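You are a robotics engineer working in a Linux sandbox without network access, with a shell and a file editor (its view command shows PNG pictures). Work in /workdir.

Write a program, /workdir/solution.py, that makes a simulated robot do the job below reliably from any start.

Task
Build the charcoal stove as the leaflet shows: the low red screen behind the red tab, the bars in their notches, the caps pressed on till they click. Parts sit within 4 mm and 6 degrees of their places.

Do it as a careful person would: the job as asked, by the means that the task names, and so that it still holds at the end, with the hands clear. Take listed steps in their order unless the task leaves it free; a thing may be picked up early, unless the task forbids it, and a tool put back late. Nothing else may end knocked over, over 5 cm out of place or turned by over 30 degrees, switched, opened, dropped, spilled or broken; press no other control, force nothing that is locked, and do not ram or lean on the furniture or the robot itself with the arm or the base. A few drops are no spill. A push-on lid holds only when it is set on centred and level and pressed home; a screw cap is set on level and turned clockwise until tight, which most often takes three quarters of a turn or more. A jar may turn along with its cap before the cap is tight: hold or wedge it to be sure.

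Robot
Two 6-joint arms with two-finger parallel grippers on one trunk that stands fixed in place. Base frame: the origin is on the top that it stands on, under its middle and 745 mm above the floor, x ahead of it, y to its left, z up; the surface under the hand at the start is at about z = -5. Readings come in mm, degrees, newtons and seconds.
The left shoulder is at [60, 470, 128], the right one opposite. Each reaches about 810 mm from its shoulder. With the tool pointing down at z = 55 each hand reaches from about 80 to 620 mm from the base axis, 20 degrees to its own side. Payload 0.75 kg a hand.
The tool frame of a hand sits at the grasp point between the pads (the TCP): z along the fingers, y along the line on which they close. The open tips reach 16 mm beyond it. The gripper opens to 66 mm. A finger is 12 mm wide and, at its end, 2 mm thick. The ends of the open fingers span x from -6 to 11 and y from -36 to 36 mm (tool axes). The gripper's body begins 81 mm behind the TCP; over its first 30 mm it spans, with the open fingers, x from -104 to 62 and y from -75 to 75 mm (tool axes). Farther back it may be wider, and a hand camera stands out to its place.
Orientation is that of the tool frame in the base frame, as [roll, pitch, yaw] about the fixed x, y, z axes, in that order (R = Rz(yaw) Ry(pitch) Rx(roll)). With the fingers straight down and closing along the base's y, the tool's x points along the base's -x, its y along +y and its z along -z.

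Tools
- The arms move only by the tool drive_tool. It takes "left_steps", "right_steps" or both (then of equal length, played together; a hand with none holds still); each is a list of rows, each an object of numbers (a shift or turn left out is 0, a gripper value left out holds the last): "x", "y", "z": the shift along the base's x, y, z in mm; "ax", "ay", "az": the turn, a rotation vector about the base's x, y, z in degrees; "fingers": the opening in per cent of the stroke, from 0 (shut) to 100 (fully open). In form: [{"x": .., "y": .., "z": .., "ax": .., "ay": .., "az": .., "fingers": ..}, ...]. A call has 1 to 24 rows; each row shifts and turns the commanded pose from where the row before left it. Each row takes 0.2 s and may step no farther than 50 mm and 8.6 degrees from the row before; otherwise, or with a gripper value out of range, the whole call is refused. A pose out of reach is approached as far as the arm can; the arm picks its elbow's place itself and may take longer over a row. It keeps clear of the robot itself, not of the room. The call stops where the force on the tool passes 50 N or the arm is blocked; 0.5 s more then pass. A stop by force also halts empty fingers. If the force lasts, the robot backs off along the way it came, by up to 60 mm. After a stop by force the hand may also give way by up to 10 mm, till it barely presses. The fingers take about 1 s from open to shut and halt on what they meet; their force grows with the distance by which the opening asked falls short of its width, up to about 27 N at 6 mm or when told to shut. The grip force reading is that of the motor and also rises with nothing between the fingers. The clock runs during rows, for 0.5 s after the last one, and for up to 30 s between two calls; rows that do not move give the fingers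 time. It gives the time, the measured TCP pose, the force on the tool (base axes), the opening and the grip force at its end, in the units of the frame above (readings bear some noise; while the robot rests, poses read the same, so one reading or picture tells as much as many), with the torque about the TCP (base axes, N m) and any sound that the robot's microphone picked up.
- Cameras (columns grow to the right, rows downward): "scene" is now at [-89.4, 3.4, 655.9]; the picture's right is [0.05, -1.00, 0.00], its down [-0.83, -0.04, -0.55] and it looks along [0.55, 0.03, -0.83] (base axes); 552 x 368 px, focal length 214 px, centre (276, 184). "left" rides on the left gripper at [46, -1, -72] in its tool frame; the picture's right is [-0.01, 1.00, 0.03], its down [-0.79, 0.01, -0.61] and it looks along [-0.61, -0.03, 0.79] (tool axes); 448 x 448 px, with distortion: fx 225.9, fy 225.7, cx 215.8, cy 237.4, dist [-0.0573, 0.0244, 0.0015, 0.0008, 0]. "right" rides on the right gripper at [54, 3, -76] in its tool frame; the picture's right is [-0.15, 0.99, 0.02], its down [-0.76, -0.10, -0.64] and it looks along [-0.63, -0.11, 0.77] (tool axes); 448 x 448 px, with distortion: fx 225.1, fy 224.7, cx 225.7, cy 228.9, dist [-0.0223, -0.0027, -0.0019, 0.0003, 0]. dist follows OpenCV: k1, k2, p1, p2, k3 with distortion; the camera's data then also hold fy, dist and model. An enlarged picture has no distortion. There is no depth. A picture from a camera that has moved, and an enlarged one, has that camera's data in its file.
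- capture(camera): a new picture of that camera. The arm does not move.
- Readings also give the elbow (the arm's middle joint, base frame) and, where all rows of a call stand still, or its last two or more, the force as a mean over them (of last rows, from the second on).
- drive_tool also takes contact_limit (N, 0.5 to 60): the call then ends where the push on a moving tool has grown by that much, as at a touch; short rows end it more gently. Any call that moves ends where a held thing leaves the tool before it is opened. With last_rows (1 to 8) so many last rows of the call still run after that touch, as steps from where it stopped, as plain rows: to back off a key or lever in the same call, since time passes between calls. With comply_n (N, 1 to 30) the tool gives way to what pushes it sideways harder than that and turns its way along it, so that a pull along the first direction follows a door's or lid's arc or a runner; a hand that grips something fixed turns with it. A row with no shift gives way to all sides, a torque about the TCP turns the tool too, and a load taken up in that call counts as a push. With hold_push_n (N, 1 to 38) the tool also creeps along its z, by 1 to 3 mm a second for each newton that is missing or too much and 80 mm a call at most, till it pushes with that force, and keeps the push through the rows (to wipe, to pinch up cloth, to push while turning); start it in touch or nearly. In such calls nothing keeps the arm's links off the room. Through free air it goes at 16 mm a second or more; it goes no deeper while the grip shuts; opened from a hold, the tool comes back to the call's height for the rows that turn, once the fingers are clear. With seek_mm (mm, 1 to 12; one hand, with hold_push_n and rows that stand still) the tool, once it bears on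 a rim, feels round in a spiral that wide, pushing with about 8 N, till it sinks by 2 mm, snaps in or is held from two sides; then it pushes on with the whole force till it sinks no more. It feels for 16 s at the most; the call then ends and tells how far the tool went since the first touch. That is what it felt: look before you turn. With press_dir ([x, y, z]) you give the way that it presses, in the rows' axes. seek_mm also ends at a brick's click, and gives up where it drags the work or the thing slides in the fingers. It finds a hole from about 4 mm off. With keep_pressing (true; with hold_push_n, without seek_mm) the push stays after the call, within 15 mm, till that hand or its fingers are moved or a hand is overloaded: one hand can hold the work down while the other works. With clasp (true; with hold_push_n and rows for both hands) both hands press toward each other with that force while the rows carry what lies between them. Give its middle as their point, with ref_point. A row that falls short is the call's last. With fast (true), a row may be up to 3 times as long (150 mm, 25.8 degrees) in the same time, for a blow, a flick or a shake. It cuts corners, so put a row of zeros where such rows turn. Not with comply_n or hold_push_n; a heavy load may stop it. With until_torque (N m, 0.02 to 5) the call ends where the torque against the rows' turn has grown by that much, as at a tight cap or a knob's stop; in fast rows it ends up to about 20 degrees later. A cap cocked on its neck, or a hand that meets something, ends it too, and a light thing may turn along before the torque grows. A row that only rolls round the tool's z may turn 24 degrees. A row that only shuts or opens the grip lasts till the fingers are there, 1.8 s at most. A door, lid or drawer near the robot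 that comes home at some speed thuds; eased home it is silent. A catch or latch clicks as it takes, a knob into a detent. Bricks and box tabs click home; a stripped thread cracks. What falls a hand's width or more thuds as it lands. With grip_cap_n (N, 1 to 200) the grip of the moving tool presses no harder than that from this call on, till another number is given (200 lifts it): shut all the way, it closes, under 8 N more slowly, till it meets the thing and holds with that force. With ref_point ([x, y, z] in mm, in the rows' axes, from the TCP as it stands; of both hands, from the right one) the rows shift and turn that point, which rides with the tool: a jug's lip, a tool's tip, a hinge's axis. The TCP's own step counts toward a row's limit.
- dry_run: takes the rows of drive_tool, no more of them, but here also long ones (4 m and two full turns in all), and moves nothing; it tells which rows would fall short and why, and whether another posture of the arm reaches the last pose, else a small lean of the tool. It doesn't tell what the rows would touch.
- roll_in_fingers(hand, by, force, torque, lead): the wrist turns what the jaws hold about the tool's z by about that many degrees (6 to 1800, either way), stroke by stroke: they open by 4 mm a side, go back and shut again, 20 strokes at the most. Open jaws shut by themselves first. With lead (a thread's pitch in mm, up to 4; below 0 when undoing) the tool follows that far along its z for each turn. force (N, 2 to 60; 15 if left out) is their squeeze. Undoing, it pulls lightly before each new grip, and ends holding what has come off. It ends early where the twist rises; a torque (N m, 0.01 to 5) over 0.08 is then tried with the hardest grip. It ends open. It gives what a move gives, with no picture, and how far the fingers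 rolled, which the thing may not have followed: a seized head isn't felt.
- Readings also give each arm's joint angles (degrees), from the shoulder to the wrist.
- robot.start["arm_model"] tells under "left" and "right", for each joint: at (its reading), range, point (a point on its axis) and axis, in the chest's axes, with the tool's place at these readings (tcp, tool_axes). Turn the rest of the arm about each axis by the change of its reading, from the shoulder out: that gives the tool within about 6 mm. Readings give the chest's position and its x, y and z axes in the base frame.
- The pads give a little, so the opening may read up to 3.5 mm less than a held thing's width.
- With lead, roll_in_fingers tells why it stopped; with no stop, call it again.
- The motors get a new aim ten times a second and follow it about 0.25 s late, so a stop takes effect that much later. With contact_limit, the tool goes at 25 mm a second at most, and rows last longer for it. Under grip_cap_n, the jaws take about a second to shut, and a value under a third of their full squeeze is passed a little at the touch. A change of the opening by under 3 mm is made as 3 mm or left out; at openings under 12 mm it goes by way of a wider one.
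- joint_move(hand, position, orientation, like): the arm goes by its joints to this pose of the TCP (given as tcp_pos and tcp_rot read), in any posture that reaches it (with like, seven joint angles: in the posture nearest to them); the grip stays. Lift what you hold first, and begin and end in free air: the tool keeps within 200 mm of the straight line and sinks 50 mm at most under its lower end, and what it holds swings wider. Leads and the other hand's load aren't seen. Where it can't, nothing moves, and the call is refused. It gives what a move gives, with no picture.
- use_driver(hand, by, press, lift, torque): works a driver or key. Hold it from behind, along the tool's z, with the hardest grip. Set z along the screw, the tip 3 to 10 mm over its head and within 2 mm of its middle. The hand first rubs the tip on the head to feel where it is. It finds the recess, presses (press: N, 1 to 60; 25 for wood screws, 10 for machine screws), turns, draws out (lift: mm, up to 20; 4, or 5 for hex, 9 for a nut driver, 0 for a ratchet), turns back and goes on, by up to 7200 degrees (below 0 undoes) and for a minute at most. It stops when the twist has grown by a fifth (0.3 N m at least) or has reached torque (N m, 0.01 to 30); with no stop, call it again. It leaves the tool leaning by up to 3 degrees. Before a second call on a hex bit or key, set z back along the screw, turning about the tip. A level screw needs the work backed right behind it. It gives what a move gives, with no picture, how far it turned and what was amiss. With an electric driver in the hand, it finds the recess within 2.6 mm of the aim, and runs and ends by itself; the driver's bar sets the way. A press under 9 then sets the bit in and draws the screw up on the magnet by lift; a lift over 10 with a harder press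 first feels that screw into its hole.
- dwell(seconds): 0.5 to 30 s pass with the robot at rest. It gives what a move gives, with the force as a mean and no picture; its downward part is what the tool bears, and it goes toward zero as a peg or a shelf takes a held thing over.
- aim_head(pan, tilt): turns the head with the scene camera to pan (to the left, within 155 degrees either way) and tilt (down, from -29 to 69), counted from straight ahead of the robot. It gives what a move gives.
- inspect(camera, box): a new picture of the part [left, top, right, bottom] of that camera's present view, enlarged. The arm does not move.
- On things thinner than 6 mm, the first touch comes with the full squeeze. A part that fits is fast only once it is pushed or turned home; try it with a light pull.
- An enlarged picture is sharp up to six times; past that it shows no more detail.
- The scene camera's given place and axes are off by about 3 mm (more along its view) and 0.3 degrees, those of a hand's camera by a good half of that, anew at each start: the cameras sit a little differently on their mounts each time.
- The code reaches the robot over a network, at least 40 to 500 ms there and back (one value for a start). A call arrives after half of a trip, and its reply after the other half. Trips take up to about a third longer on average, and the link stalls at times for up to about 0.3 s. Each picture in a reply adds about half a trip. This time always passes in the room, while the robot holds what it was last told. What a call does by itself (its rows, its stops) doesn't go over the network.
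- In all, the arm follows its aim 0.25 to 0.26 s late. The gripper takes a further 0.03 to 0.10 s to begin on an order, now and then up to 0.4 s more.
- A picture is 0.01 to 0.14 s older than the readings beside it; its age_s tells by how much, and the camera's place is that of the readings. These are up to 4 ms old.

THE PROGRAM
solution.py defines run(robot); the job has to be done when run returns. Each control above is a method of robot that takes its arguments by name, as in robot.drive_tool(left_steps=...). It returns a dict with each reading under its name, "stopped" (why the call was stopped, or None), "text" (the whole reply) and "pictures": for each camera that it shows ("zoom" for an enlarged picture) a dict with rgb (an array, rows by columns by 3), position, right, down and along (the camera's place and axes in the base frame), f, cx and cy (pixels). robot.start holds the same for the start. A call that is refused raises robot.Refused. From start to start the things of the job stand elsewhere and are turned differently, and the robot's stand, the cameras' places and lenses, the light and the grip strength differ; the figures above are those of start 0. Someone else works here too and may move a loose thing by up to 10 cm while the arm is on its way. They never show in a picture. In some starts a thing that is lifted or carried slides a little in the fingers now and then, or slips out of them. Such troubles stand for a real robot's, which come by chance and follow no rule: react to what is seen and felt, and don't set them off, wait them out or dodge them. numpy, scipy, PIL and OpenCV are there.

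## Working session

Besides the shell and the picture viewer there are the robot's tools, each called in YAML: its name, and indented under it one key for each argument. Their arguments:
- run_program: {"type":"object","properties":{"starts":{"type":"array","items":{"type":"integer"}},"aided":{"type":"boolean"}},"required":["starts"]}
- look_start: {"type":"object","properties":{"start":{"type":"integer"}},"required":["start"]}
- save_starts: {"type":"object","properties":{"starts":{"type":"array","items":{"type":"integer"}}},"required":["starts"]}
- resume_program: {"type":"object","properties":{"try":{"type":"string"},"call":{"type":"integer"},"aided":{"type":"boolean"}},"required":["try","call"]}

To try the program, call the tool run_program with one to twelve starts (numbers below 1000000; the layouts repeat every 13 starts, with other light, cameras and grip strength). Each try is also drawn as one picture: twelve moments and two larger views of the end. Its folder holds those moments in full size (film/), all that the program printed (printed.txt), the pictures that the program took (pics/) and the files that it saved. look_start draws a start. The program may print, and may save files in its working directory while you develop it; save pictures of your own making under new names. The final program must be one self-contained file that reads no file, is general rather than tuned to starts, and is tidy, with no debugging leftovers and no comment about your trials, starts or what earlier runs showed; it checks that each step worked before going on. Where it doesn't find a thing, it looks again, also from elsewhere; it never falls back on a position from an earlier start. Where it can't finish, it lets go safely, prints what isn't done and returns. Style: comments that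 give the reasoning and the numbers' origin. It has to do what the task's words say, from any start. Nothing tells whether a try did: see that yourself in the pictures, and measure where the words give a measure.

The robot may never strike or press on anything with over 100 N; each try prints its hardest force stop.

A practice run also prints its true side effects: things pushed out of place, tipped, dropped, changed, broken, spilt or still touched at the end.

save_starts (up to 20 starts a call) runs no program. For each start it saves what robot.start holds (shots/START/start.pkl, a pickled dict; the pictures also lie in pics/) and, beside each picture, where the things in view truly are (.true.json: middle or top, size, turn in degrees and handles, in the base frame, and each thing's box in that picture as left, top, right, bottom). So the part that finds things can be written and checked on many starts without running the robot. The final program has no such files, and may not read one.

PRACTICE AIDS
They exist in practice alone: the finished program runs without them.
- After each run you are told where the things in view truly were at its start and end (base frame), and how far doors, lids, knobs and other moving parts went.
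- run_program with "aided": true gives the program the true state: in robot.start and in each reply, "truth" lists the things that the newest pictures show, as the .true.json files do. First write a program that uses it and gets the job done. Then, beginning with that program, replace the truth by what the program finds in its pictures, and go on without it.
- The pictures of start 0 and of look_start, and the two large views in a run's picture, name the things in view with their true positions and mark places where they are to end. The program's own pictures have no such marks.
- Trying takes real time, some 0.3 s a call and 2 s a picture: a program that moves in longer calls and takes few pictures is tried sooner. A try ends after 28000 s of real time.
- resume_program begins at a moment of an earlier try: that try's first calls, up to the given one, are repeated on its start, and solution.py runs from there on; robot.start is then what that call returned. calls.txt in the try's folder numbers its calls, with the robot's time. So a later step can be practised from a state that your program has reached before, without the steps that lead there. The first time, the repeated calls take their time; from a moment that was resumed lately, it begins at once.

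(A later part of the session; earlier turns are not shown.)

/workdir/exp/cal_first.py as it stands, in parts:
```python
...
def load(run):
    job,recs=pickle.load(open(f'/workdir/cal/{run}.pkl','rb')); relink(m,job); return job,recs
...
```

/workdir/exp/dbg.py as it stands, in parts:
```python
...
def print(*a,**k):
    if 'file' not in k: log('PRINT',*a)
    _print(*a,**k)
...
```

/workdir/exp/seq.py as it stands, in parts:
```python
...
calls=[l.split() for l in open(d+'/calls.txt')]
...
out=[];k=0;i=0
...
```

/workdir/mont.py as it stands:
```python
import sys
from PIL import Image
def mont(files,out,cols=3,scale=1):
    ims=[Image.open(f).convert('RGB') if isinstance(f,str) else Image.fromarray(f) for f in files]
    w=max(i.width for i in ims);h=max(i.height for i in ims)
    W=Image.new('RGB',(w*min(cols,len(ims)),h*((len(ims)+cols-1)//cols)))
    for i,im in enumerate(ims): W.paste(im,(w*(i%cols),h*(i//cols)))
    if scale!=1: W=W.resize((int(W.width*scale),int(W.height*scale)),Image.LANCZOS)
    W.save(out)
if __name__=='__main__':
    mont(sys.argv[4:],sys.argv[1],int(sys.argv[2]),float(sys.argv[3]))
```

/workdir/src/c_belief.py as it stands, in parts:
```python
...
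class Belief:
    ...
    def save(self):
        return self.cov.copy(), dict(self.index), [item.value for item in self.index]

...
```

run_program:
  starts: [106,107,108,109,110,111,112,113,114,115,116,117]

```text
start 106: the program ran to its end; ended at 1142 s after 786 calls; force stops 0; side effects: none; picture: runs/032_start106/film.png
truly, at the start (base frame, mm): coal grate middle [275.0, 460.0, 15.0], turned 91.0 degrees; coal grate middle [221.0, 632.0, 15.0], turned -77.0 degrees; low screen middle [427.0, 553.0, 34.0], turned 112.0 degrees; notched screen middle [464.0, 567.0, 58.0], turned -68.0 degrees; notched screen middle [503.0, 583.0, 58.0], turned -68.0 degrees; tall screen middle [542.0, 599.0, 58.0], turned -68.0 degrees; grooved post middle [505.0, 46.0, 73.0], turned 178.0 degrees; grooved post middle [505.0, -19.0, 73.0], turned -84.0 degrees; grooved post middle [505.0, -85.0, 73.0], turned 90.0 degrees; grooved post middle [506.0, -150.0, 73.0], turned 90.0 degrees; pot bar middle [253.0, -37.0, 20.0], turned 90.0 degrees; pot bar middle [296.0, -42.0, 20.0], turned 99.0 degrees; pot bar middle [364.0, -28.0, 20.0], turned 96.0 degrees; post cap middle [435.0, 34.0, 14.0], turned -47.0 degrees; post cap middle [440.0, -31.0, 14.0], turned 167.0 degrees; post cap middle [409.0, -87.0, 14.0], turned 130.0 degrees
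truly, at the end (base frame, mm): coal grate middle [364.0, 292.0, 34.0], turned 91.0 degrees; coal grate middle [366.0, 203.0, 34.0], turned -89.0 degrees; low screen middle [260.0, 246.0, 64.0], turned 91.0 degrees; notched screen middle [364.0, 354.0, 88.0], turned -179.0 degrees; notched screen middle [366.0, 142.0, 88.0], turned 1.0 degrees; tall screen middle [471.0, 249.0, 88.0], turned -89.0 degrees; grooved post middle [472.0, 143.0, 82.0], turned 90.0 degrees; grooved post middle [261.0, 140.0, 82.0], turned 1.0 degrees; grooved post middle [258.0, 351.0, 82.0], turned -179.0 degrees; grooved post middle [469.0, 355.0, 82.0], turned -179.0 degrees; pot bar middle [418.0, 247.0, 134.0], turned 91.0 degrees; pot bar middle [366.0, 247.0, 134.0], turned 91.0 degrees; pot bar middle [313.0, 247.0, 134.0], turned 91.0 degrees; post cap middle [469.0, 355.0, 149.0], turned -75.0 degrees; post cap middle [261.0, 140.0, 149.0], turned 158.0 degrees; post cap middle [258.0, 351.0, 149.0], turned -158.0 degrees
Setback: the tall screen is not where it was
The stove is built.

start 107: the program ran to its end; ended at 1533 s after 865 calls; force stops 0; side effects: none; picture: runs/032_start107/film.png
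truly, at the start (base frame, mm): coal grate middle [278.0, 310.0, 14.0], turned 100.0 degrees; coal grate middle [253.0, 511.0, 14.0], turned -13.0 degrees; low screen middle [447.0, 458.0, 32.0], turned 90.0 degrees; notched screen middle [567.0, 457.0, 55.0], turned -90.0 degrees; notched screen middle [485.0, 458.0, 55.0], turned -90.0 degrees; tall screen middle [526.0, 457.0, 55.0], turned -90.0 degrees; grooved post middle [482.0, -81.0, 70.0], turned -173.0 degrees; grooved post middle [488.0, -144.0, 70.0], turned -85.0 degrees; grooved post middle [494.0, -207.0, 70.0], turned 0.0 degrees; grooved post middle [500.0, -270.0, 70.0], turned 96.0 degrees; pot bar middle [248.0, -173.0, 19.0], turned 102.0 degrees; pot bar middle [299.0, -205.0, 19.0], turned 103.0 degrees; pot bar middle [346.0, -180.0, 19.0], turned 92.0 degrees; post cap middle [413.0, -77.0, 13.0], turned -43.0 degrees; post cap middle [414.0, -144.0, 13.0], turned -141.0 degrees; post cap middle [417.0, -230.0, 13.0], turned -54.0 degrees
truly, at the end (base frame, mm): coal grate middle [355.0, 155.0, 32.0], turned 92.0 degrees; coal grate middle [355.0, 68.0, 32.0], turned -88.0 degrees; low screen middle [252.0, 108.0, 61.0], turned 92.0 degrees; notched screen middle [351.0, 214.0, 84.0], turned -178.0 degrees; notched screen middle [357.0, 9.0, 84.0], turned 2.0 degrees; tall screen middle [458.0, 114.0, 84.0], turned -88.0 degrees; grooved post middle [255.0, 5.0, 78.0], turned -88.0 degrees; grooved post middle [249.0, 211.0, 78.0], turned 2.0 degrees; grooved post middle [460.0, 12.0, 78.0], turned -89.0 degrees; grooved post middle [454.0, 217.0, 78.0], turned 2.0 degrees; pot bar middle [354.0, 111.0, 129.0], turned 92.0 degrees; pot bar middle [303.0, 108.0, 129.0], turned 92.0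 degrees; pot bar middle [406.0, 112.0, 129.0], turned 92.0 degrees; post cap middle [460.0, 12.0, 143.0], turned -71.0 degrees; post cap middle [249.0, 211.0, 143.0], turned 50.0 degrees; post cap middle [454.0, 217.0, 143.0], turned 116.0 degrees
The stove is built.

start 108: the program ran to its end; ended at 1459 s after 777 calls; force stops 0; side effects: none; picture: runs/032_start108/film.png
truly, at the start (base frame, mm): coal grate middle [360.0, 498.0, 20.0], turned -177.0 degrees; coal grate middle [231.0, 622.0, 20.0], turned 100.0 degrees; low screen middle [474.0, 578.0, 39.0], turned 71.0 degrees; notched screen middle [511.0, 565.0, 63.0], turned -109.0 degrees; notched screen middle [592.0, 538.0, 63.0], turned -109.0 degrees; tall screen middle [552.0, 552.0, 63.0], turned -109.0 degrees; grooved post middle [461.0, 28.0, 78.0], turned 86.0 degrees; grooved post middle [457.0, -38.0, 78.0], turned -179.0 degrees; grooved post middle [453.0, -104.0, 78.0], turned 86.0 degrees; grooved post middle [449.0, -170.0, 78.0], turned 86.0 degrees; pot bar middle [201.0, -55.0, 25.0], turned 86.0 degrees; pot bar middle [251.0, -44.0, 25.0], turned -91.0 degrees; pot bar middle [289.0, -75.0, 25.0], turned 89.0 degrees; post cap middle [387.0, 9.0, 19.0], turned 31.0 degrees; post cap middle [352.0, -43.0, 19.0], turned -141.0 degrees; post cap middle [361.0, -118.0, 19.0], turned 79.0 degrees
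truly, at the end (base frame, mm): coal grate middle [367.0, 196.0, 39.0], turned 89.0 degrees; coal grate middle [370.0, 285.0, 39.0], turned 89.0 degrees; low screen middle [261.0, 243.0, 69.0], turned -91.0 degrees; notched screen middle [365.0, 133.0, 93.0], turned -1.0 degrees; notched screen middle [370.0, 348.0, 93.0], turned 0.0 degrees; tall screen middle [474.0, 240.0, 93.0], turned 89.0 degrees; grooved post middle [473.0, 132.0, 87.0], turned 180.0 degrees; grooved post middle [259.0, 135.0, 87.0], turned -91.0 degrees; grooved post middle [263.0, 349.0, 87.0], turned 179.0 degrees; grooved post middle [476.0, 346.0, 87.0], turned -1.0 degrees; pot bar middle [421.0, 241.0, 139.0], turned 89.0 degrees; pot bar middle [367.0, 242.0, 139.0], turned -91.0 degrees; pot bar middle [314.0, 241.0, 139.0], turned 89.0 degrees; post cap middle [476.0, 346.0, 154.0], turned 60.0 degrees; post cap middle [473.0, 132.0, 154.0], turned -111.0 degrees; post cap middle [263.0, 349.0, 154.0], turned 7.0 degrees
The stove is built.

start 109: the program ran to its end; ended at 1405 s after 848 calls; force stops 0; side effects: none; picture: runs/032_start109/film.png
truly, at the start (base frame, mm): coal grate middle [67.0, 190.0, 18.0], turned -96.0 degrees; coal grate middle [179.0, 331.0, 18.0], turned 90.0 degrees; low screen middle [457.0, 431.0, 36.0], turned 89.0 degrees; notched screen middle [494.0, 430.0, 58.0], turned -91.0 degrees; notched screen middle [534.0, 429.0, 58.0], turned -91.0 degrees; tall screen middle [574.0, 428.0, 58.0], turned -91.0 degrees; grooved post middle [511.0, -82.0, 73.0], turned 102.0 degrees; grooved post middle [524.0, -142.0, 73.0], turned 102.0 degrees; grooved post middle [536.0, -203.0, 73.0], turned 102.0 degrees; grooved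 post middle [549.0, -264.0, 73.0], turned 102.0 degrees; pot bar middle [300.0, -196.0, 23.0], turned 106.0 degrees; pot bar middle [340.0, -196.0, 23.0], turned 101.0 degrees; pot bar middle [390.0, -208.0, 23.0], turned 97.0 degrees; post cap middle [434.0, -103.0, 17.0], turned 70.0 degrees; post cap middle [425.0, -140.0, 17.0], turned 102.0 degrees; post cap middle [442.0, -229.0, 17.0], turned 63.0 degrees
truly, at the end (base frame, mm): coal grate middle [376.0, 55.0, 36.0], turned -85.0 degrees; coal grate middle [368.0, 138.0, 36.0], turned 95.0 degrees; low screen middle [271.0, 87.0, 64.0], turned 95.0 degrees; notched screen middle [380.0, -4.0, 86.0], turned -175.0 degrees; notched screen middle [362.0, 196.0, 86.0], turned -175.0 degrees; tall screen middle [472.0, 105.0, 86.0], turned -85.0 degrees; grooved post middle [281.0, -12.0, 81.0], turned -175.0 degrees; grooved post middle [480.0, 6.0, 81.0], turned 95.0 degrees; grooved post middle [263.0, 187.0, 81.0], turned -175.0 degrees; grooved post middle [462.0, 205.0, 81.0], turned -175.0 degrees; pot bar middle [421.0, 101.0, 130.0], turned 95.0 degrees; pot bar middle [371.0, 97.0, 130.0], turned 95.0 degrees; pot bar middle [322.0, 92.0, 130.0], turned 95.0 degrees; post cap middle [480.0, 6.0, 144.0], turned 35.0 degrees; post cap middle [281.0, -12.0, 144.0], turned 137.0 degrees; post cap middle [462.0, 205.0, 144.0], turned -145.0 degrees
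The stove is built.

start 110: the program ran to its end; ended at 1379 s after 869 calls; force stops 0; side effects: none; picture: runs/032_start110/film.png
truly, at the start (base frame, mm): coal grate middle [321.0, 417.0, 12.0], turned -101.0 degrees; coal grate middle [333.0, 572.0, 12.0], turned 100.0 degrees; low screen middle [511.0, 494.0, 30.0], turned 79.0 degrees; notched screen middle [549.0, 486.0, 53.0], turned -101.0 degrees; notched screen middle [629.0, 470.0, 53.0], turned -101.0 degrees; tall screen middle [589.0, 478.0, 53.0], turned -101.0 degrees; grooved post middle [423.0, -47.0, 68.0], turned 82.0 degrees; grooved post middle [414.0, -110.0, 68.0], turned 82.0 degrees; grooved post middle [405.0, -173.0, 68.0], turned 82.0 degrees; grooved post middle [395.0, -236.0, 68.0], turned 82.0 degrees; pot bar middle [167.0, -107.0, 17.0], turned -98.0 degrees; pot bar middle [219.0, -93.0, 17.0], turned 79.0 degrees; pot bar middle [266.0, -105.0, 17.0], turned 84.0 degrees; post cap middle [348.0, -47.0, 10.0], turned -56.0 degrees; post cap middle [350.0, -97.0, 10.0], turned 152.0 degrees; post cap middle [333.0, -138.0, 10.0], turned 153.0 degrees
truly, at the end (base frame, mm): coal grate middle [384.0, 203.0, 30.0], turned -98.0 degrees; coal grate middle [373.0, 119.0, 30.0], turned 83.0 degrees; low screen middle [277.0, 174.0, 59.0], turned -97.0 degrees; notched screen middle [366.0, 60.0, 82.0], turned -7.0 degrees; notched screen middle [391.0, 264.0, 82.0], turned -7.0 degrees; tall screen middle [481.0, 149.0, 82.0], turned 83.0 degrees; grooved post middle [264.0, 73.0, 76.0], turned 83.0 degrees; grooved post middle [289.0, 276.0, 76.0], turned 83.0 degrees; grooved post middle [468.0, 46.0, 76.0], turned -7.0 degrees; grooved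 post middle [493.0, 250.0, 76.0], turned 83.0 degrees; pot bar middle [429.0, 153.0, 126.0], turned -97.0 degrees; pot bar middle [378.0, 162.0, 126.0], turned 83.0 degrees; pot bar middle [327.0, 167.0, 126.0], turned 83.0 degrees; post cap middle [468.0, 47.0, 141.0], turned -114.0 degrees; post cap middle [493.0, 250.0, 141.0], turned 105.0 degrees; post cap middle [289.0, 276.0, 141.0], turned 108.0 degrees
Setback: the grate is not where it was
The stove is built.

start 111: the program ran to its end; ended at 1643 s after 830 calls; force stops 0; side effects: none; picture: runs/032_start111/film.png
truly, at the start (base frame, mm): coal grate middle [13.0, 282.0, 10.0], turned -101.0 degrees; coal grate middle [229.0, 321.0, 10.0], turned -5.0 degrees; low screen middle [332.0, 487.0, 29.0], turned 72.0 degrees; notched screen middle [368.0, 475.0, 52.0], turned -108.0 degrees; notched screen middle [446.0, 449.0, 52.0], turned -108.0 degrees; tall screen middle [407.0, 462.0, 52.0], turned -108.0 degrees; grooved post middle [431.0, -114.0, 66.0], turned 5.0 degrees; grooved post middle [442.0, -176.0, 66.0], turned 100.0 degrees; grooved post middle [453.0, -239.0, 66.0], turned 105.0 degrees; grooved post middle [465.0, -301.0, 66.0], turned 100.0 degrees; pot bar middle [208.0, -251.0, 15.0], turned 100.0 degrees; pot bar middle [257.0, -254.0, 15.0], turned 100.0 degrees; pot bar middle [299.0, -235.0, 15.0], turned 100.0 degrees; post cap middle [363.0, -141.0, 9.0], turned 93.0 degrees; post cap middle [349.0, -196.0, 9.0], turned -152.0 degrees; post cap middle [353.0, -286.0, 9.0], turned -80.0 degrees
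truly, at the end (base frame, mm): coal grate middle [305.0, 50.0, 29.0], turned 105.0 degrees; coal grate middle [282.0, 132.0, 29.0], turned 105.0 degrees; low screen middle [195.0, 63.0, 57.0], turned -74.0 degrees; notched screen middle [320.0, -7.0, 80.0], turned 16.0 degrees; notched screen middle [266.0, 190.0, 80.0], turned -165.0 degrees; tall screen middle [392.0, 118.0, 80.0], turned -75.0 degrees; grooved post middle [222.0, -35.0, 75.0], turned 106.0 degrees; grooved post middle [365.0, 217.0, 75.0], turned 15.0 degrees; grooved post middle [419.0, 19.0, 75.0], turned 105.0 degrees; grooved post middle [167.0, 162.0, 75.0], turned -75.0 degrees; pot bar middle [343.0, 104.0, 125.0], turned 105.0 degrees; pot bar middle [294.0, 91.0, 125.0], turned -75.0 degrees; pot bar middle [244.0, 77.0, 125.0], turned -75.0 degrees; post cap middle [419.0, 19.0, 139.0], turned 7.0 degrees; post cap middle [222.0, -35.0, 139.0], turned -126.0 degrees; post cap middle [365.0, 217.0, 139.0], turned 138.0 degrees
The stove is built.

start 112: the program ran to its end; ended at 1886 s after 986 calls; force stops 0; side effects: none; picture: runs/032_start112/film.png
truly, at the start (base frame, mm): coal grate middle [310.0, 285.0, 18.0], turned -86.0 degrees; coal grate middle [279.0, 465.0, 18.0], turned -21.0 degrees; low screen middle [463.0, 395.0, 37.0], turned 106.0 degrees; notched screen middle [500.0, 406.0, 60.0], turned -74.0 degrees; notched screen middle [579.0, 429.0, 60.0], turned -74.0 degrees; tall screen middle [540.0, 418.0, 60.0], turned -74.0 degrees; grooved post middle [442.0, -118.0, 75.0], turned 92.0 degrees; grooved post middle [444.0, -182.0, 75.0], turned 92.0 degrees; grooved post middle [446.0, -246.0, 75.0], turned 176.0 degrees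; grooved post middle [447.0, -310.0, 75.0], turned 96.0 degrees; pot bar middle [194.0, -244.0, 23.0], turned 96.0 degrees; pot bar middle [240.0, -230.0, 23.0], turned 97.0 degrees; pot bar middle [287.0, -234.0, 23.0], turned 97.0 degrees; post cap middle [380.0, -121.0, 17.0], turned 145.0 degrees; post cap middle [357.0, -160.0, 17.0], turned 103.0 degrees; post cap middle [358.0, -223.0, 17.0], turned 19.0 degrees
truly, at the end (base frame, mm): coal grate middle [363.0, 55.0, 37.0], turned -88.0 degrees; coal grate middle [360.0, 142.0, 37.0], turned -89.0 degrees; low screen middle [258.0, 96.0, 66.0], turned 91.0 degrees; notched screen middle [364.0, -5.0, 89.0], turned 2.0 degrees; notched screen middle [358.0, 203.0, 89.0], turned -178.0 degrees; tall screen middle [464.0, 103.0, 89.0], turned -88.0 degrees; grooved post middle [260.0, -8.0, 83.0], turned -179.0 degrees; grooved post middle [254.0, 200.0, 83.0], turned 92.0 degrees; grooved post middle [462.0, 206.0, 83.0], turned 91.0 degrees; grooved post middle [467.0, -2.0, 83.0], turned 2.0 degrees; pot bar middle [413.0, 101.0, 134.0], turned 92.0 degrees; pot bar middle [309.0, 98.0, 134.0], turned 91.0 degrees; pot bar middle [361.0, 99.0, 134.0], turned 92.0 degrees; post cap middle [260.0, -8.0, 149.0], turned 176.0 degrees; post cap middle [467.0, -2.0, 149.0], turned 14.0 degrees; post cap middle [254.0, 200.0, 149.0], turned -20.0 degrees
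Not done: front right cap (no click heard)

start 113: the program ran to its end; ended at 1290 s after 819 calls; force stops 0; side effects: none; picture: runs/032_start113/film.png
truly, at the start (base frame, mm): coal grate middle [336.0, 225.0, 11.0], turned -99.0 degrees; coal grate middle [317.0, 418.0, 11.0], turned 5.0 degrees; low screen middle [468.0, 354.0, 29.0], turned 78.0 degrees; notched screen middle [506.0, 347.0, 52.0], turned -102.0 degrees; notched screen middle [586.0, 330.0, 52.0], turned -102.0 degrees; tall screen middle [546.0, 338.0, 52.0], turned -102.0 degrees; grooved post middle [462.0, -197.0, 67.0], turned 86.0 degrees; grooved post middle [458.0, -260.0, 67.0], turned 2.0 degrees; grooved post middle [455.0, -324.0, 67.0], turned 90.0 degrees; grooved post middle [452.0, -387.0, 67.0], turned 87.0 degrees; pot bar middle [224.0, -281.0, 16.0], turned 88.0 degrees; pot bar middle [275.0, -280.0, 16.0], turned 95.0 degrees; pot bar middle [311.0, -292.0, 16.0], turned 99.0 degrees; post cap middle [381.0, -198.0, 10.0], turned 176.0 degrees; post cap middle [394.0, -249.0, 10.0], turned -133.0 degrees; post cap middle [370.0, -313.0, 10.0], turned 174.0 degrees
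truly, at the end (base frame, mm): coal grate middle [370.0, 64.0, 29.0], turned -90.0 degrees; coal grate middle [369.0, -21.0, 29.0], turned 89.0 degrees; low screen middle [266.0, 23.0, 58.0], turned 89.0 degrees; notched screen middle [368.0, -79.0, 81.0], turned 180.0 degrees; notched screen middle [371.0, 124.0, 81.0], turned 0.0 degrees; tall screen middle [473.0, 22.0, 81.0], turned -90.0 degrees; grooved post middle [266.0, -79.0, 76.0], turned 89.0 degrees; grooved post middle [268.0, 125.0, 76.0], turned 89.0 degrees; grooved post middle [471.0, -81.0, 76.0], turned 89.0 degrees; grooved post middle [473.0, 123.0, 76.0], turned -91.0 degrees; pot bar middle [420.0, 22.0, 126.0], turned -91.0 degrees; pot bar middle [318.0, 23.0, 126.0], turned 89.0 degrees; pot bar middle [370.0, 22.0, 126.0], turned -91.0 degrees; post cap middle [471.0, -81.0, 140.0], turned -165.0 degrees; post cap middle [473.0, 123.0, 140.0], turned -54.0 degrees; post cap middle [266.0, -79.0, 140.0], turned -143.0 degrees
The stove is built.

start 114: the program ran to its end; ended at 1709 s after 957 calls; force stops 0; side effects: none; picture: runs/032_start114/film.png
truly, at the start (base frame, mm): coal grate middle [252.0, 383.0, 18.0], turned -116.0 degrees; coal grate middle [268.0, 533.0, 18.0], turned 165.0 degrees; low screen middle [442.0, 507.0, 35.0], turned -101.0 degrees; notched screen middle [553.0, 495.0, 56.0], turned -101.0 degrees; notched screen middle [515.0, 502.0, 56.0], turned -101.0 degrees; tall screen middle [478.0, 509.0, 56.0], turned -101.0 degrees; grooved post middle [470.0, -46.0, 70.0], turned 93.0 degrees; grooved post middle [473.0, -105.0, 70.0], turned -87.0 degrees; grooved post middle [476.0, -164.0, 70.0], turned 93.0 degrees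; grooved post middle [480.0, -223.0, 70.0], turned 93.0 degrees; pot bar middle [253.0, -156.0, 22.0], turned 93.0 degrees; pot bar middle [290.0, -145.0, 22.0], turned 93.0 degrees; pot bar middle [337.0, -156.0, 22.0], turned 100.0 degrees; post cap middle [426.0, -66.0, 17.0], turned -54.0 degrees; post cap middle [386.0, -116.0, 17.0], turned -148.0 degrees; post cap middle [395.0, -185.0, 17.0], turned 138.0 degrees
truly, at the end (base frame, mm): coal grate middle [371.0, 214.0, 35.0], turned -90.0 degrees; coal grate middle [371.0, 136.0, 35.0], turned 90.0 degrees; low screen middle [275.0, 176.0, 62.0], turned 90.0 degrees; notched screen middle [372.0, 80.0, 83.0], turned 180.0 degrees; notched screen middle [372.0, 272.0, 83.0], turned 0.0 degrees; tall screen middle [467.0, 176.0, 83.0], turned 90.0 degrees; grooved post middle [276.0, 80.0, 78.0], turned -180.0 degrees; grooved post middle [275.0, 271.0, 78.0], turned 0.0 degrees; grooved post middle [467.0, 80.0, 78.0], turned -90.0 degrees; grooved post middle [467.0, 271.0, 78.0], turned 180.0 degrees; pot bar middle [420.0, 177.0, 125.0], turned 90.0 degrees; pot bar middle [372.0, 176.0, 125.0], turned 90.0 degrees; pot bar middle [324.0, 175.0, 125.0], turned 90.0 degrees; post cap middle [276.0, 80.0, 138.0], turned -25.0 degrees; post cap middle [467.0, 271.0, 138.0], turned -96.0 degrees; post cap middle [467.0, 80.0, 138.0], turned 179.0 degrees
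Setback: the bar is not where it was
The stove is built.

start 115: the program ran to its end; ended at 1455 s after 824 calls; force stops 0; side effects: none; picture: runs/032_start115/film.png
truly, at the start (base frame, mm): coal grate middle [108.0, 200.0, 13.0], turned 1.0 degrees; coal grate middle [280.0, 338.0, 13.0], turned 111.0 degrees; low screen middle [472.0, 376.0, 32.0], turned 101.0 degrees; notched screen middle [510.0, 384.0, 55.0], turned -79.0 degrees; notched screen middle [550.0, 392.0, 55.0], turned -79.0 degrees; tall screen middle [591.0, 400.0, 55.0], turned -79.0 degrees; grooved post middle [448.0, -118.0, 70.0], turned 98.0 degrees; grooved post middle [456.0, -182.0, 70.0], turned 9.0 degrees; grooved post middle [465.0, -245.0, 70.0], turned -175.0 degrees; grooved post middle [474.0, -309.0, 70.0], turned 98.0 degrees; pot bar middle [231.0, -238.0, 19.0], turned 100.0 degrees; pot bar middle [260.0, -227.0, 19.0], turned 99.0 degrees; pot bar middle [318.0, -237.0, 19.0], turned 112.0 degrees; post cap middle [378.0, -119.0, 12.0], turned -128.0 degrees; post cap middle [360.0, -211.0, 12.0], turned 26.0 degrees; post cap middle [376.0, -255.0, 12.0], turned -51.0 degrees
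truly, at the end (base frame, mm): coal grate middle [339.0, 129.0, 32.0], turned 91.0 degrees; coal grate middle [340.0, 42.0, 32.0], turned 91.0 degrees; low screen middle [236.0, 86.0, 61.0], turned 91.0 degrees; notched screen middle [339.0, 189.0, 84.0], turned 1.0 degrees; notched screen middle [341.0, -18.0, 84.0], turned 0.0 degrees; tall screen middle [444.0, 87.0, 84.0], turned -90.0 degrees; grooved post middle [237.0, -18.0, 79.0], turned -179.0 degrees; grooved post middle [235.0, 188.0, 79.0], turned -90.0 degrees; grooved post middle [442.0, 190.0, 79.0], turned -89.0 degrees; grooved post middle [444.0, -16.0, 79.0], turned 90.0 degrees; pot bar middle [288.0, 85.0, 129.0], turned -90.0 degrees; pot bar middle [392.0, 85.0, 129.0], turned 91.0 degrees; pot bar middle [340.0, 86.0, 129.0], turned 91.0 degrees; post cap middle [444.0, -16.0, 144.0], turned 130.0 degrees; post cap middle [442.0, 190.0, 144.0], turned -43.0 degrees; post cap middle [237.0, -18.0, 144.0], turned 0.0 degrees
The stove is built.

start 116: the program ran to its end; ended at 1709 s after 988 calls; force stops 0; side effects: none; picture: runs/032_start116/film.png
truly, at the start (base frame, mm): coal grate middle [258.0, 300.0, 17.0], turned 73.0 degrees; coal grate middle [266.0, 456.0, 17.0], turned -152.0 degrees; low screen middle [431.0, 461.0, 34.0], turned -97.0 degrees; notched screen middle [466.0, 457.0, 55.0], turned -97.0 degrees; notched screen middle [503.0, 452.0, 55.0], turned -97.0 degrees; tall screen middle [540.0, 447.0, 55.0], turned -97.0 degrees; grooved post middle [436.0, -95.0, 69.0], turned -93.0 degrees; grooved post middle [433.0, -153.0, 69.0], turned 87.0 degrees; grooved post middle [429.0, -211.0, 69.0], turned 87.0 degrees; grooved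 post middle [426.0, -269.0, 69.0], turned 91.0 degrees; pot bar middle [208.0, -170.0, 22.0], turned 87.0 degrees; pot bar middle [256.0, -176.0, 22.0], turned 80.0 degrees; pot bar middle [299.0, -160.0, 22.0], turned -95.0 degrees; post cap middle [363.0, -91.0, 16.0], turned 59.0 degrees; post cap middle [377.0, -132.0, 16.0], turned -105.0 degrees; post cap middle [356.0, -193.0, 16.0], turned -47.0 degrees
truly, at the end (base frame, mm): coal grate middle [386.0, 55.0, 34.0], turned 83.0 degrees; coal grate middle [396.0, 131.0, 34.0], turned -97.0 degrees; low screen middle [298.0, 105.0, 60.0], turned 83.0 degrees; notched screen middle [402.0, 186.0, 81.0], turned 173.0 degrees; notched screen middle [378.0, 0.0, 81.0], turned -7.0 degrees; tall screen middle [484.0, 83.0, 81.0], turned -97.0 degrees; grooved post middle [472.0, -12.0, 76.0], turned -8.0 degrees; grooved post middle [285.0, 12.0, 76.0], turned 83.0 degrees; grooved post middle [309.0, 198.0, 76.0], turned 83.0 degrees; grooved post middle [495.0, 175.0, 76.0], turned 173.0 degrees; pot bar middle [436.0, 88.0, 122.0], turned 83.0 degrees; pot bar middle [391.0, 94.0, 122.0], turned 83.0 degrees; pot bar middle [344.0, 99.0, 122.0], turned -97.0 degrees; post cap middle [285.0, 12.0, 135.0], turned 92.0 degrees; post cap middle [309.0, 198.0, 135.0], turned -3.0 degrees; post cap middle [472.0, -12.0, 135.0], turned 55.0 degrees
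Setback: stopped in row 6 (left hand): the held thing left the tool; the commanded pose is now the measured one
Setback: stopped in row 5 (left hand): the held thing left the tool; the commanded pose is now the measured one
Trying again: the cap does not go in
Setback: the cap is not where it was
The stove is built.

start 117: the program ran to its end; ended at 1342 s after 839 calls; force stops 0; side effects: none; picture: runs/032_start117/film.png
truly, at the start (base frame, mm): coal grate middle [310.0, 311.0, 15.0], turned 82.0 degrees; coal grate middle [321.0, 451.0, 15.0], turned 56.0 degrees; low screen middle [478.0, 376.0, 34.0], turned 86.0 degrees; notched screen middle [516.0, 374.0, 57.0], turned -94.0 degrees; notched screen middle [600.0, 367.0, 57.0], turned -94.0 degrees; tall screen middle [558.0, 370.0, 57.0], turned -94.0 degrees; grooved post middle [388.0, -165.0, 72.0], turned 81.0 degrees; grooved post middle [377.0, -229.0, 72.0], turned 81.0 degrees; grooved post middle [367.0, -293.0, 72.0], turned 81.0 degrees; grooved post middle [357.0, -357.0, 72.0], turned -6.0 degrees; pot bar middle [127.0, -221.0, 20.0], turned 81.0 degrees; pot bar middle [170.0, -224.0, 20.0], turned 76.0 degrees; pot bar middle [225.0, -231.0, 20.0], turned 80.0 degrees; post cap middle [313.0, -172.0, 14.0], turned -133.0 degrees; post cap middle [295.0, -235.0, 14.0], turned -114.0 degrees; post cap middle [297.0, -282.0, 14.0], turned 138.0 degrees
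truly, at the end (base frame, mm): coal grate middle [350.0, 41.0, 34.0], turned 88.0 degrees; coal grate middle [353.0, 127.0, 34.0], turned 88.0 degrees; low screen middle [247.0, 88.0, 63.0], turned 88.0 degrees; notched screen middle [348.0, -20.0, 87.0], turned -2.0 degrees; notched screen middle [356.0, 189.0, 87.0], turned 178.0 degrees; tall screen middle [456.0, 81.0, 87.0], turned -92.0 degrees; grooved post middle [452.0, -24.0, 81.0], turned 178.0 degrees; grooved post middle [244.0, -17.0, 81.0], turned 88.0 degrees; grooved post middle [251.0, 192.0, 81.0], turned -2.0 degrees; grooved post middle [460.0, 185.0, 81.0], turned 88.0 degrees; pot bar middle [352.0, 84.0, 132.0], turned -92.0 degrees; pot bar middle [300.0, 86.0, 132.0], turned -92.0 degrees; pot bar middle [404.0, 81.0, 132.0], turned 88.0 degrees; post cap middle [460.0, 185.0, 147.0], turned 137.0 degrees; post cap middle [452.0, -24.0, 147.0], turned 174.0 degrees; post cap middle [251.0, 192.0, 147.0], turned -172.0 degrees
Setback: the bar is not where it was
The stove is built.
```

```bash
cd /workdir; ls runs/032_start112 | head; wc -l runs/032_start112/calls.txt; sed -n '1,3p;780,800p' runs/032_start112/calls.txt | cut -c1-260; grep -c heard runs/032_start112/calls.txt; cat exp/seq.py
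```

```text
calls.txt
film
film.png
pics
printed.txt
solution.py
986 runs/032_start112/calls.txt
1 1.3 s aim_head
2 1.6 s capture
3 7.0 s drive_tool
780 1570.8 s drive_tool
781 1573.4 s drive_tool
782 1576.1 s drive_tool
783 1581.8 s drive_tool
784 1584.0 s drive_tool
785 1584.3 s inspect
786 1586.1 s drive_tool
787 1587.7 s drive_tool
788 1589.3 s drive_tool
789 1590.8 s drive_tool
790 1592.4 s drive_tool
791 1596.8 s drive_tool
792 1597.1 s inspect
793 1597.5 s inspect
794 1598.0 s inspect
795 1599.9 s drive_tool
796 1602.3 s drive_tool
797 1602.6 s inspect
798 1603.0 s inspect
799 1603.5 s inspect
800 1605.2 s drive_tool
0
import sys,glob,re
d='/workdir/runs/'+sys.argv[1]
calls=[l.split() for l in open(d+'/calls.txt')]
pics=sorted(int(re.findall(r'(\d+)_zoom.png',p)[0]) for p in glob.glob(d+'/pics/*_zoom.png'))
out=[];k=0;i=0
while i<len(calls):
    j=i
    while j<len(calls) and calls[j][3]==calls[i][3]: j+=1
    if calls[i][3]=='inspect':
        out.append((i+1,f'i{j-i}@{pics[k] if k<len(pics) else None}')); k+=j-i
    else: out.append((i+1,f'D{j-i}'))
    i=j
a,b=(int(sys.argv[2]),int(sys.argv[3])) if len(sys.argv)>2 else (0,9999)
print(' '.join(s for n,s in out if a<=n<=b))
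```

```bash
cd /workdir && python3 exp/seq.py 032_start112 600 990; python3 - <<'EOF'
c=[l.split() for l in open('/workdir/runs/032_start112/calls.txt')]
t=[float(x[1]) for x in c]
print(' '.join(f"{i+1}{c[i][3][0]}:{t[i]-t[i-1]:.1f}" for i in range(783,900) if c[i][3]!='inspect' or c[i-1][3]!='inspect'))
EOF
grep -h "TEXT" runs/03[01]_*/log.txt runs/028*/log.txt | sed 's/^\[[0-9]*\] //' | sort | uniq -c | sort -rn | head -20; grep -h "STOP" runs/0[23]*/log.txt | sed 's/^[^s]*//; s/row [0-9]*//' | cut -c1-90 | sort | uniq -c | sort -rn | head
```

```text
i3@653 D5 i1@661 D7 i3@670 D1 i3@674 D3 i3@680 D7 i1@690 D7 i3@699 D7 i3@709 D1 i3@713 D14 i1@731 D7 i3@739 D3 i3@745 D5 i3@753 D5 i3@761 D10 i1@775 D7 i3@783 D3 i3@789 D7 i1@799 D7 i3@808 D2 i3@813 D6 i3@822 D1 i3@826 D14 i1@843 D6 i3@851 D2 i3@856 D3 i3@862 D5 i3@870 D19 i20@892 D2 i3@915 D22 i20@940 D2 i3@963 D19 i20@985 D2 i3@1007 D18 i20@1029
784d:2.2 785i:0.3 786d:1.8 787d:1.6 788d:1.6 789d:1.5 790d:1.6 791d:4.4 792i:0.3 795d:1.9 796d:2.4 797i:0.3 800d:1.7 801d:1.5 802d:1.8 803i:0.3 806d:6.4 807d:3.6 808d:2.0 809d:5.7 810d:3.5 811i:0.3 814d:2.1 815d:1.6 816d:2.1 817d:1.6 818d:1.8 819d:1.8 820d:1.8 821d:1.9 822d:1.8 823d:1.8 824d:1.9 825d:1.8 826d:1.8 827d:1.8 828d:1.9 829d:1.6 830d:5.7 831d:3.6 832d:2.8 833i:0.3 853d:10.6 854d:3.2 855i:0.3 858d:2.1 859d:1.6 860d:1.8 861d:1.9 862d:1.6 863d:1.8 864d:1.8 865d:1.9 866d:1.8 867d:1.8 868d:1.8 869d:1.9 870d:1.8 871d:1.8 872d:1.8 873d:1.9 874d:1.8 875d:1.8 876d:1.6 877d:5.7 878d:3.5 879d:2.2 880i:0.3 900d:10.6
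    570 TEXT ['stops so far: 1, the hardest at 50 N']
    104 TEXT ['heard: snap']
     11 TEXT ['heard: thud']
      4 TEXT ['heard: snap', 'stops so far: 1, the hardest at 50 N']
      1 TEXT ['heard: thud', 'stops so far: 1, the hardest at 50 N']
     20 stopped in  (right hand): the held thing left the tool; the commanded pose is now the meas
     12 stopped in  (left hand): the held thing left the tool; the commanded pose is now the measu
      2 stopped in  (left hand): the force on the tool passed its limit at 50 N (the readings are 
      1 stopped in  (right hand): the force on the tool passed its limit at 50 N (the readings are
```

```bash
cd /workdir && P=runs/032_start112/pics; ls $P | grep png | awk -F_ '$1>=848 && $1<=875 || $1>=1005 && $1<=1010' | sort -n | tr '\n' ' '; python3 mont.py /tmp/a.png 3 0.8 $P/85[1-3]_zoom.png $P/85[6-8]_zoom.png $P/86[2-4]_zoom.png $P/100[7-9]_zoom.png
```

```text
851_zoom.png 852_zoom.png 853_zoom.png 856_zoom.png 857_zoom.png 858_zoom.png 862_zoom.png 863_zoom.png 864_zoom.png 870_zoom.png 871_zoom.png 872_zoom.png 1007_zoom.png 1008_zoom.png 1009_zoom.png 
```

View /tmp/a.png

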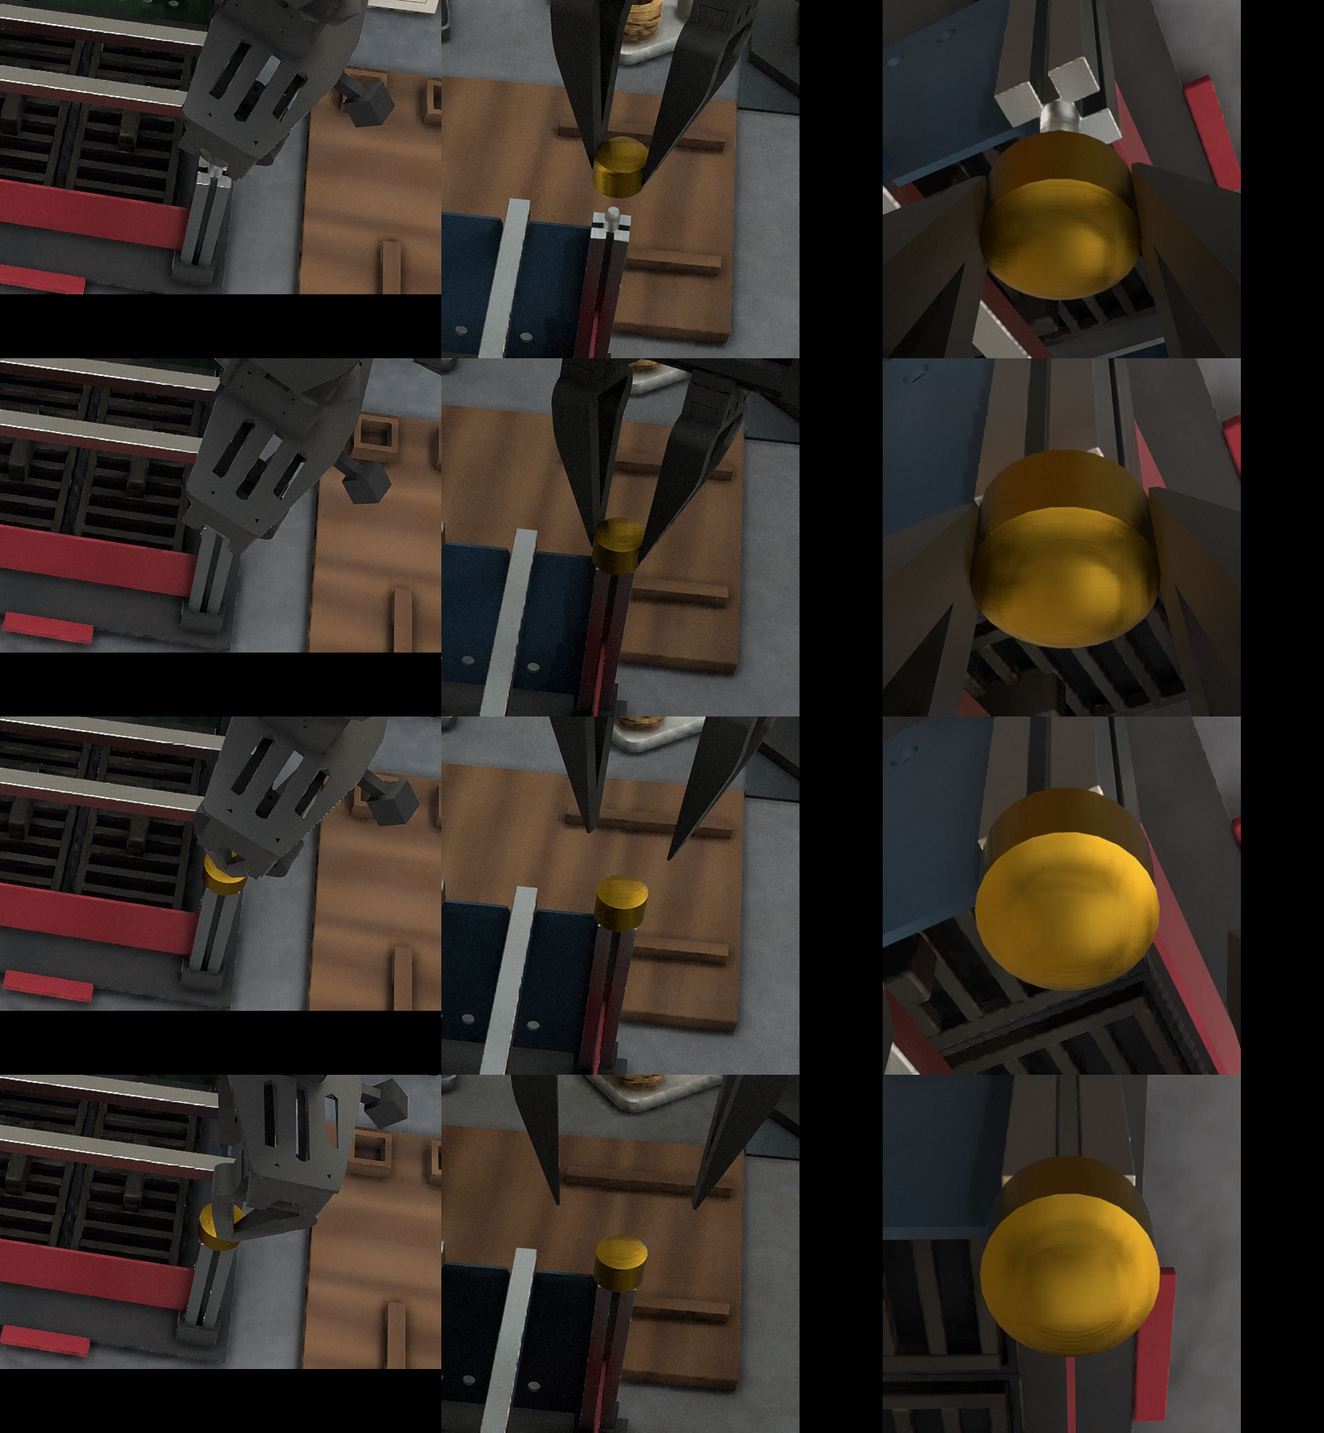

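```bash
cd /workdir && cat > exp/capmove.py <<'EOF'
import sys,json,cv2,numpy as np
from PIL import Image
run=sys.argv[1]; ids=sys.argv[2:]
ims=[]
for i in ids:
    p=f'/workdir/runs/{run}/pics/{i}_zoom'
    j=json.load(open(p+'.json')); im=np.array(Image.open(p+'.png').convert('RGB'))
    hsv=cv2.cvtColor(cv2.GaussianBlur(im,(0,0),1.5),cv2.COLOR_RGB2HSV)
    m=((hsv[...,0]>17)&(hsv[...,0]<35)&(hsv[...,1]>150)).astype(np.uint8); m[:120]=0; m[330:]=0; m[:,:120]=0; m[:,330:]=0
    n,l,st,c=cv2.connectedComponentsWithStats(m); k=1+st[1:,4].argmax()
    cx=st[k,0]+st[k,2]/2; cy=st[k,1]
    s=5500/j['f']; print(i,j['f'],j['position'],st[k])
    M=np.array([[s,0,250-s*cx],[0,s,60-s*cy]])
    o=cv2.warpAffine(im,M,(450,520),flags=cv2.INTER_CUBIC)
    ims.append((255*(o/255.)**0.55).astype(np.uint8))
Image.fromarray(np.hstack(ims)).save('/tmp/a.png')
EOF
python3 exp/capmove.py 032_start112 857 863 916 1008
```

```text
857 1050.9 [260.9, 409.4, 449.6] [ 190  199   66   73 3690]
863 1050.9 [260.9, 409.4, 449.6] [ 193  198   66   73 3787]
916 1050.9 [259.7, 408.9, 450.5] [ 192  201   67   71 3745]
1008 1050.9 [259.7, 408.9, 450.5] [ 192  200   67   73 3828]
```

View /tmp/a.png

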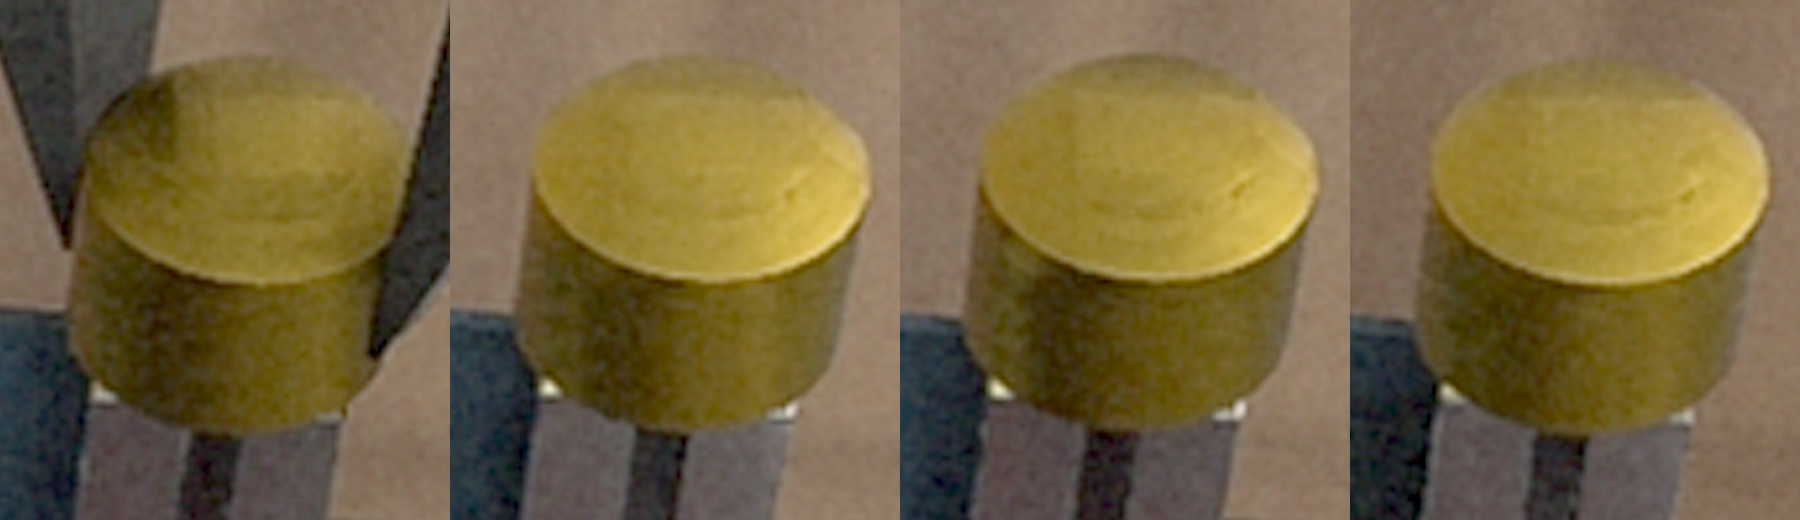

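```bash
cd /workdir && grep -n "placed\|TEXT\|thumb\|plan.*cap" runs/031_start99/log.txt | tail -8 | cut -c1-160; python3 exp/seq.py 031_start99 770 846;  python3 - <<'EOF'
import pickle,glob
for f in sorted(glob.glob('/workdir/runs/031_*/record.pkl'))[:12]:
    h=open(f,'rb'); n=0; out=[]
    while True:
        try: name,k,r=pickle.load(h)
        except EOFError: break
        if 'heard' in r.get('text','') and name!='drive_tool': out.append((n,name,r['text'][-60:]))
        if name=='inspect': ex=r['text'],list(r)
        n+=1
    print(f[-22:],out)
print(ex)
EOF
```

```text
696:[736] plan front left cap -> front left cap left [154. 0. -2.] 0 [0 0 8] 0 6.2 16 0.18
717:[763] TEXT ['heard: snap']
722:[769] placed 0.98 [-0.3 0.5 0.6 -0.5 0.3 0.7] snap est-true [-212. -6.8 -0.1] yaw 7.3 tilt 0.2/0
723:[769] thumb left (0, 0) 0.0
734:[782] plan front right cap -> front right cap right [353. -224. 9.] 2 [0 0 8] -12 5.06 16 0.23
761:[814] placed 0.97 [-0.2 -0.2 1.5 -0.3 -0.2 1.5] None est-true [-5.1 -1.1 -0.3] yaw -18.7 tilt 0.2/0
762:[814] thumb right (-12, 0) 0.36
767:[822] TEXT ['heard: snap']
D1 i3@824 D14 i1@841 D6 i3@848 D5 i3@857 D6 i3@866 D1 i3@870 D8 i20@881
31_start100/record.pkl []
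31_start101/record.pkl []
31_start102/record.pkl []
31_start103/record.pkl []
31_start104/record.pkl []
31_start105/record.pkl []
031_start94/record.pkl []
031_start95/record.pkl []
031_start96/record.pkl []
031_start97/record.pkl []
031_start98/record.pkl []
031_start99/record.pkl []
('1.98 times; it has an f, cx and cy of its own', ['stopped', 'text', '1.98 times; it has an f, cx and cy of its own', 'truth', 'pictures'])
```

```bash
cd /workdir && python3 exp/capmove.py 031_start99 858 867 871; cp /tmp/a.png /tmp/b.png; grep -n "TEXT" -B6 runs/031_start99/log.txt | grep -v fit# | tail -32 | cut -c1-150
```

```text
858 1198.2 [262.3, 409.1, 448.6] [ 181  209   72   76 4292]
867 1215.0 [262.3, 409.1, 448.6] [ 183  207   71   76 4115]
871 1215.0 [262.3, 409.1, 448.6] [ 182  206   73   77 4106]
613-[646] mv l n=18 [306.2 201.8 157.] err [0.5 -2. -1.7] [0.1 0.2 -0.] F [15. -9. 4.] w 26.0
616-[649] inhand [0.2 0.1 -0. 0.4 0.4 -0.] 0.97 misfit [0.4 -2. 26.7 0.4 -1.9 26.4] est-true [-4.3 -2.1 -0.4] yaw -12.5 tilt 0.4/0
617-[650] mv l n=2 [-0.3 2. -10.3] err [-0.2 -1.9 0.2] [0.2 -0.2 -0.1] F [12. -9. 4.] w 26.0
618-[651] mv l n=4 [0.2 1.9 -0.2] err [-0.1 0.2 0.1] [-0.1 0.2 0.1] F [11. -8. 4.] w 26.0
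619:[652] TEXT ['heard: snap']
--
666-[702] thumb right (-36, 0) 4.32
667-[703] mv r n=7 [16. 17.6 6.2] err [-0.6 0.5 9.5] [0.5 -0.5 0.3] F [7. 8. 4.] w 43.2
669-[708] mv r n=4 [0.7 -0.2 -20.6] err [0.9 -0.5 2.2] [0.5 -0.4 -0.] F [0. 1. 4.] w 14.0
670-[709] mv r n=4 [-0.9 0.5 -2.2] err [-0.1 0.9 -0.7] [0.2 -0.3 0.] F [-3. -4. 2.] w 14.0
671-[710] mv rT n=3 [0.1 -0.9 -9.3] err [1.3 0.7 3.1] [0.6 -0.3 0.1] F [4. 4. 8.] w 14.0
672:[711] TEXT ['heard: snap']
--
711-[757] mv lT n=6 [-0.8 0.3 -17.9] err [0.4 -0.6 2.5] [-0.2 -0.2 0.2] F [3. -3. 9.] w 25.6
714-[760] inhand [-0. -0. 0. 0.1 -0. -0.1] 0.98 misfit [0.2 -0.1 1.2 0.2 -0. 1.5] est-true [-211.3 -7.3 0.6] yaw 7.9 tilt 0.3/0
715-[761] mv lT n=1 [-0.2 0. -2.3] err [-0.1 -0. 2.5] [-0.1 -0.1 0.1] F [-4. 6. -1.] w 25.6
716-[762] mv lP4 n=1 [0.4 0.3 -2.5] err [-0.4 -0.3 2.5] [-0.1 -0.1 0.1] F [-2. 4. 3.] w 25.6
717:[763] TEXT ['heard: snap']
--
761-[814] placed 0.97 [-0.2 -0.2 1.5 -0.3 -0.2 1.5] None est-true [-5.1 -1.1 -0.3] yaw -18.7 tilt 0.2/0
762-[814] thumb right (-12, 0) 0.36
763-[815] mv r n=8 [1.7 11.3 2.5] err [-1.1 -0.2 4.8] [0.5 -0. -0.1] F [4. 12. 4.] w 42.8
765-[820] mv r n=3 [0.5 -0.6 -17.9] err [1. -0.2 2.2] [0.2 -0.3 -0.2] F [1. 1. 4.] w 13.6
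766-[821] mv r n=4 [-0.9 0.2 -2.2] err [0. 0.6 1.5] [0.3 0. -0.1] F [1. 1. 5.] w 13.6
767:[822] TEXT ['heard: snap']
```

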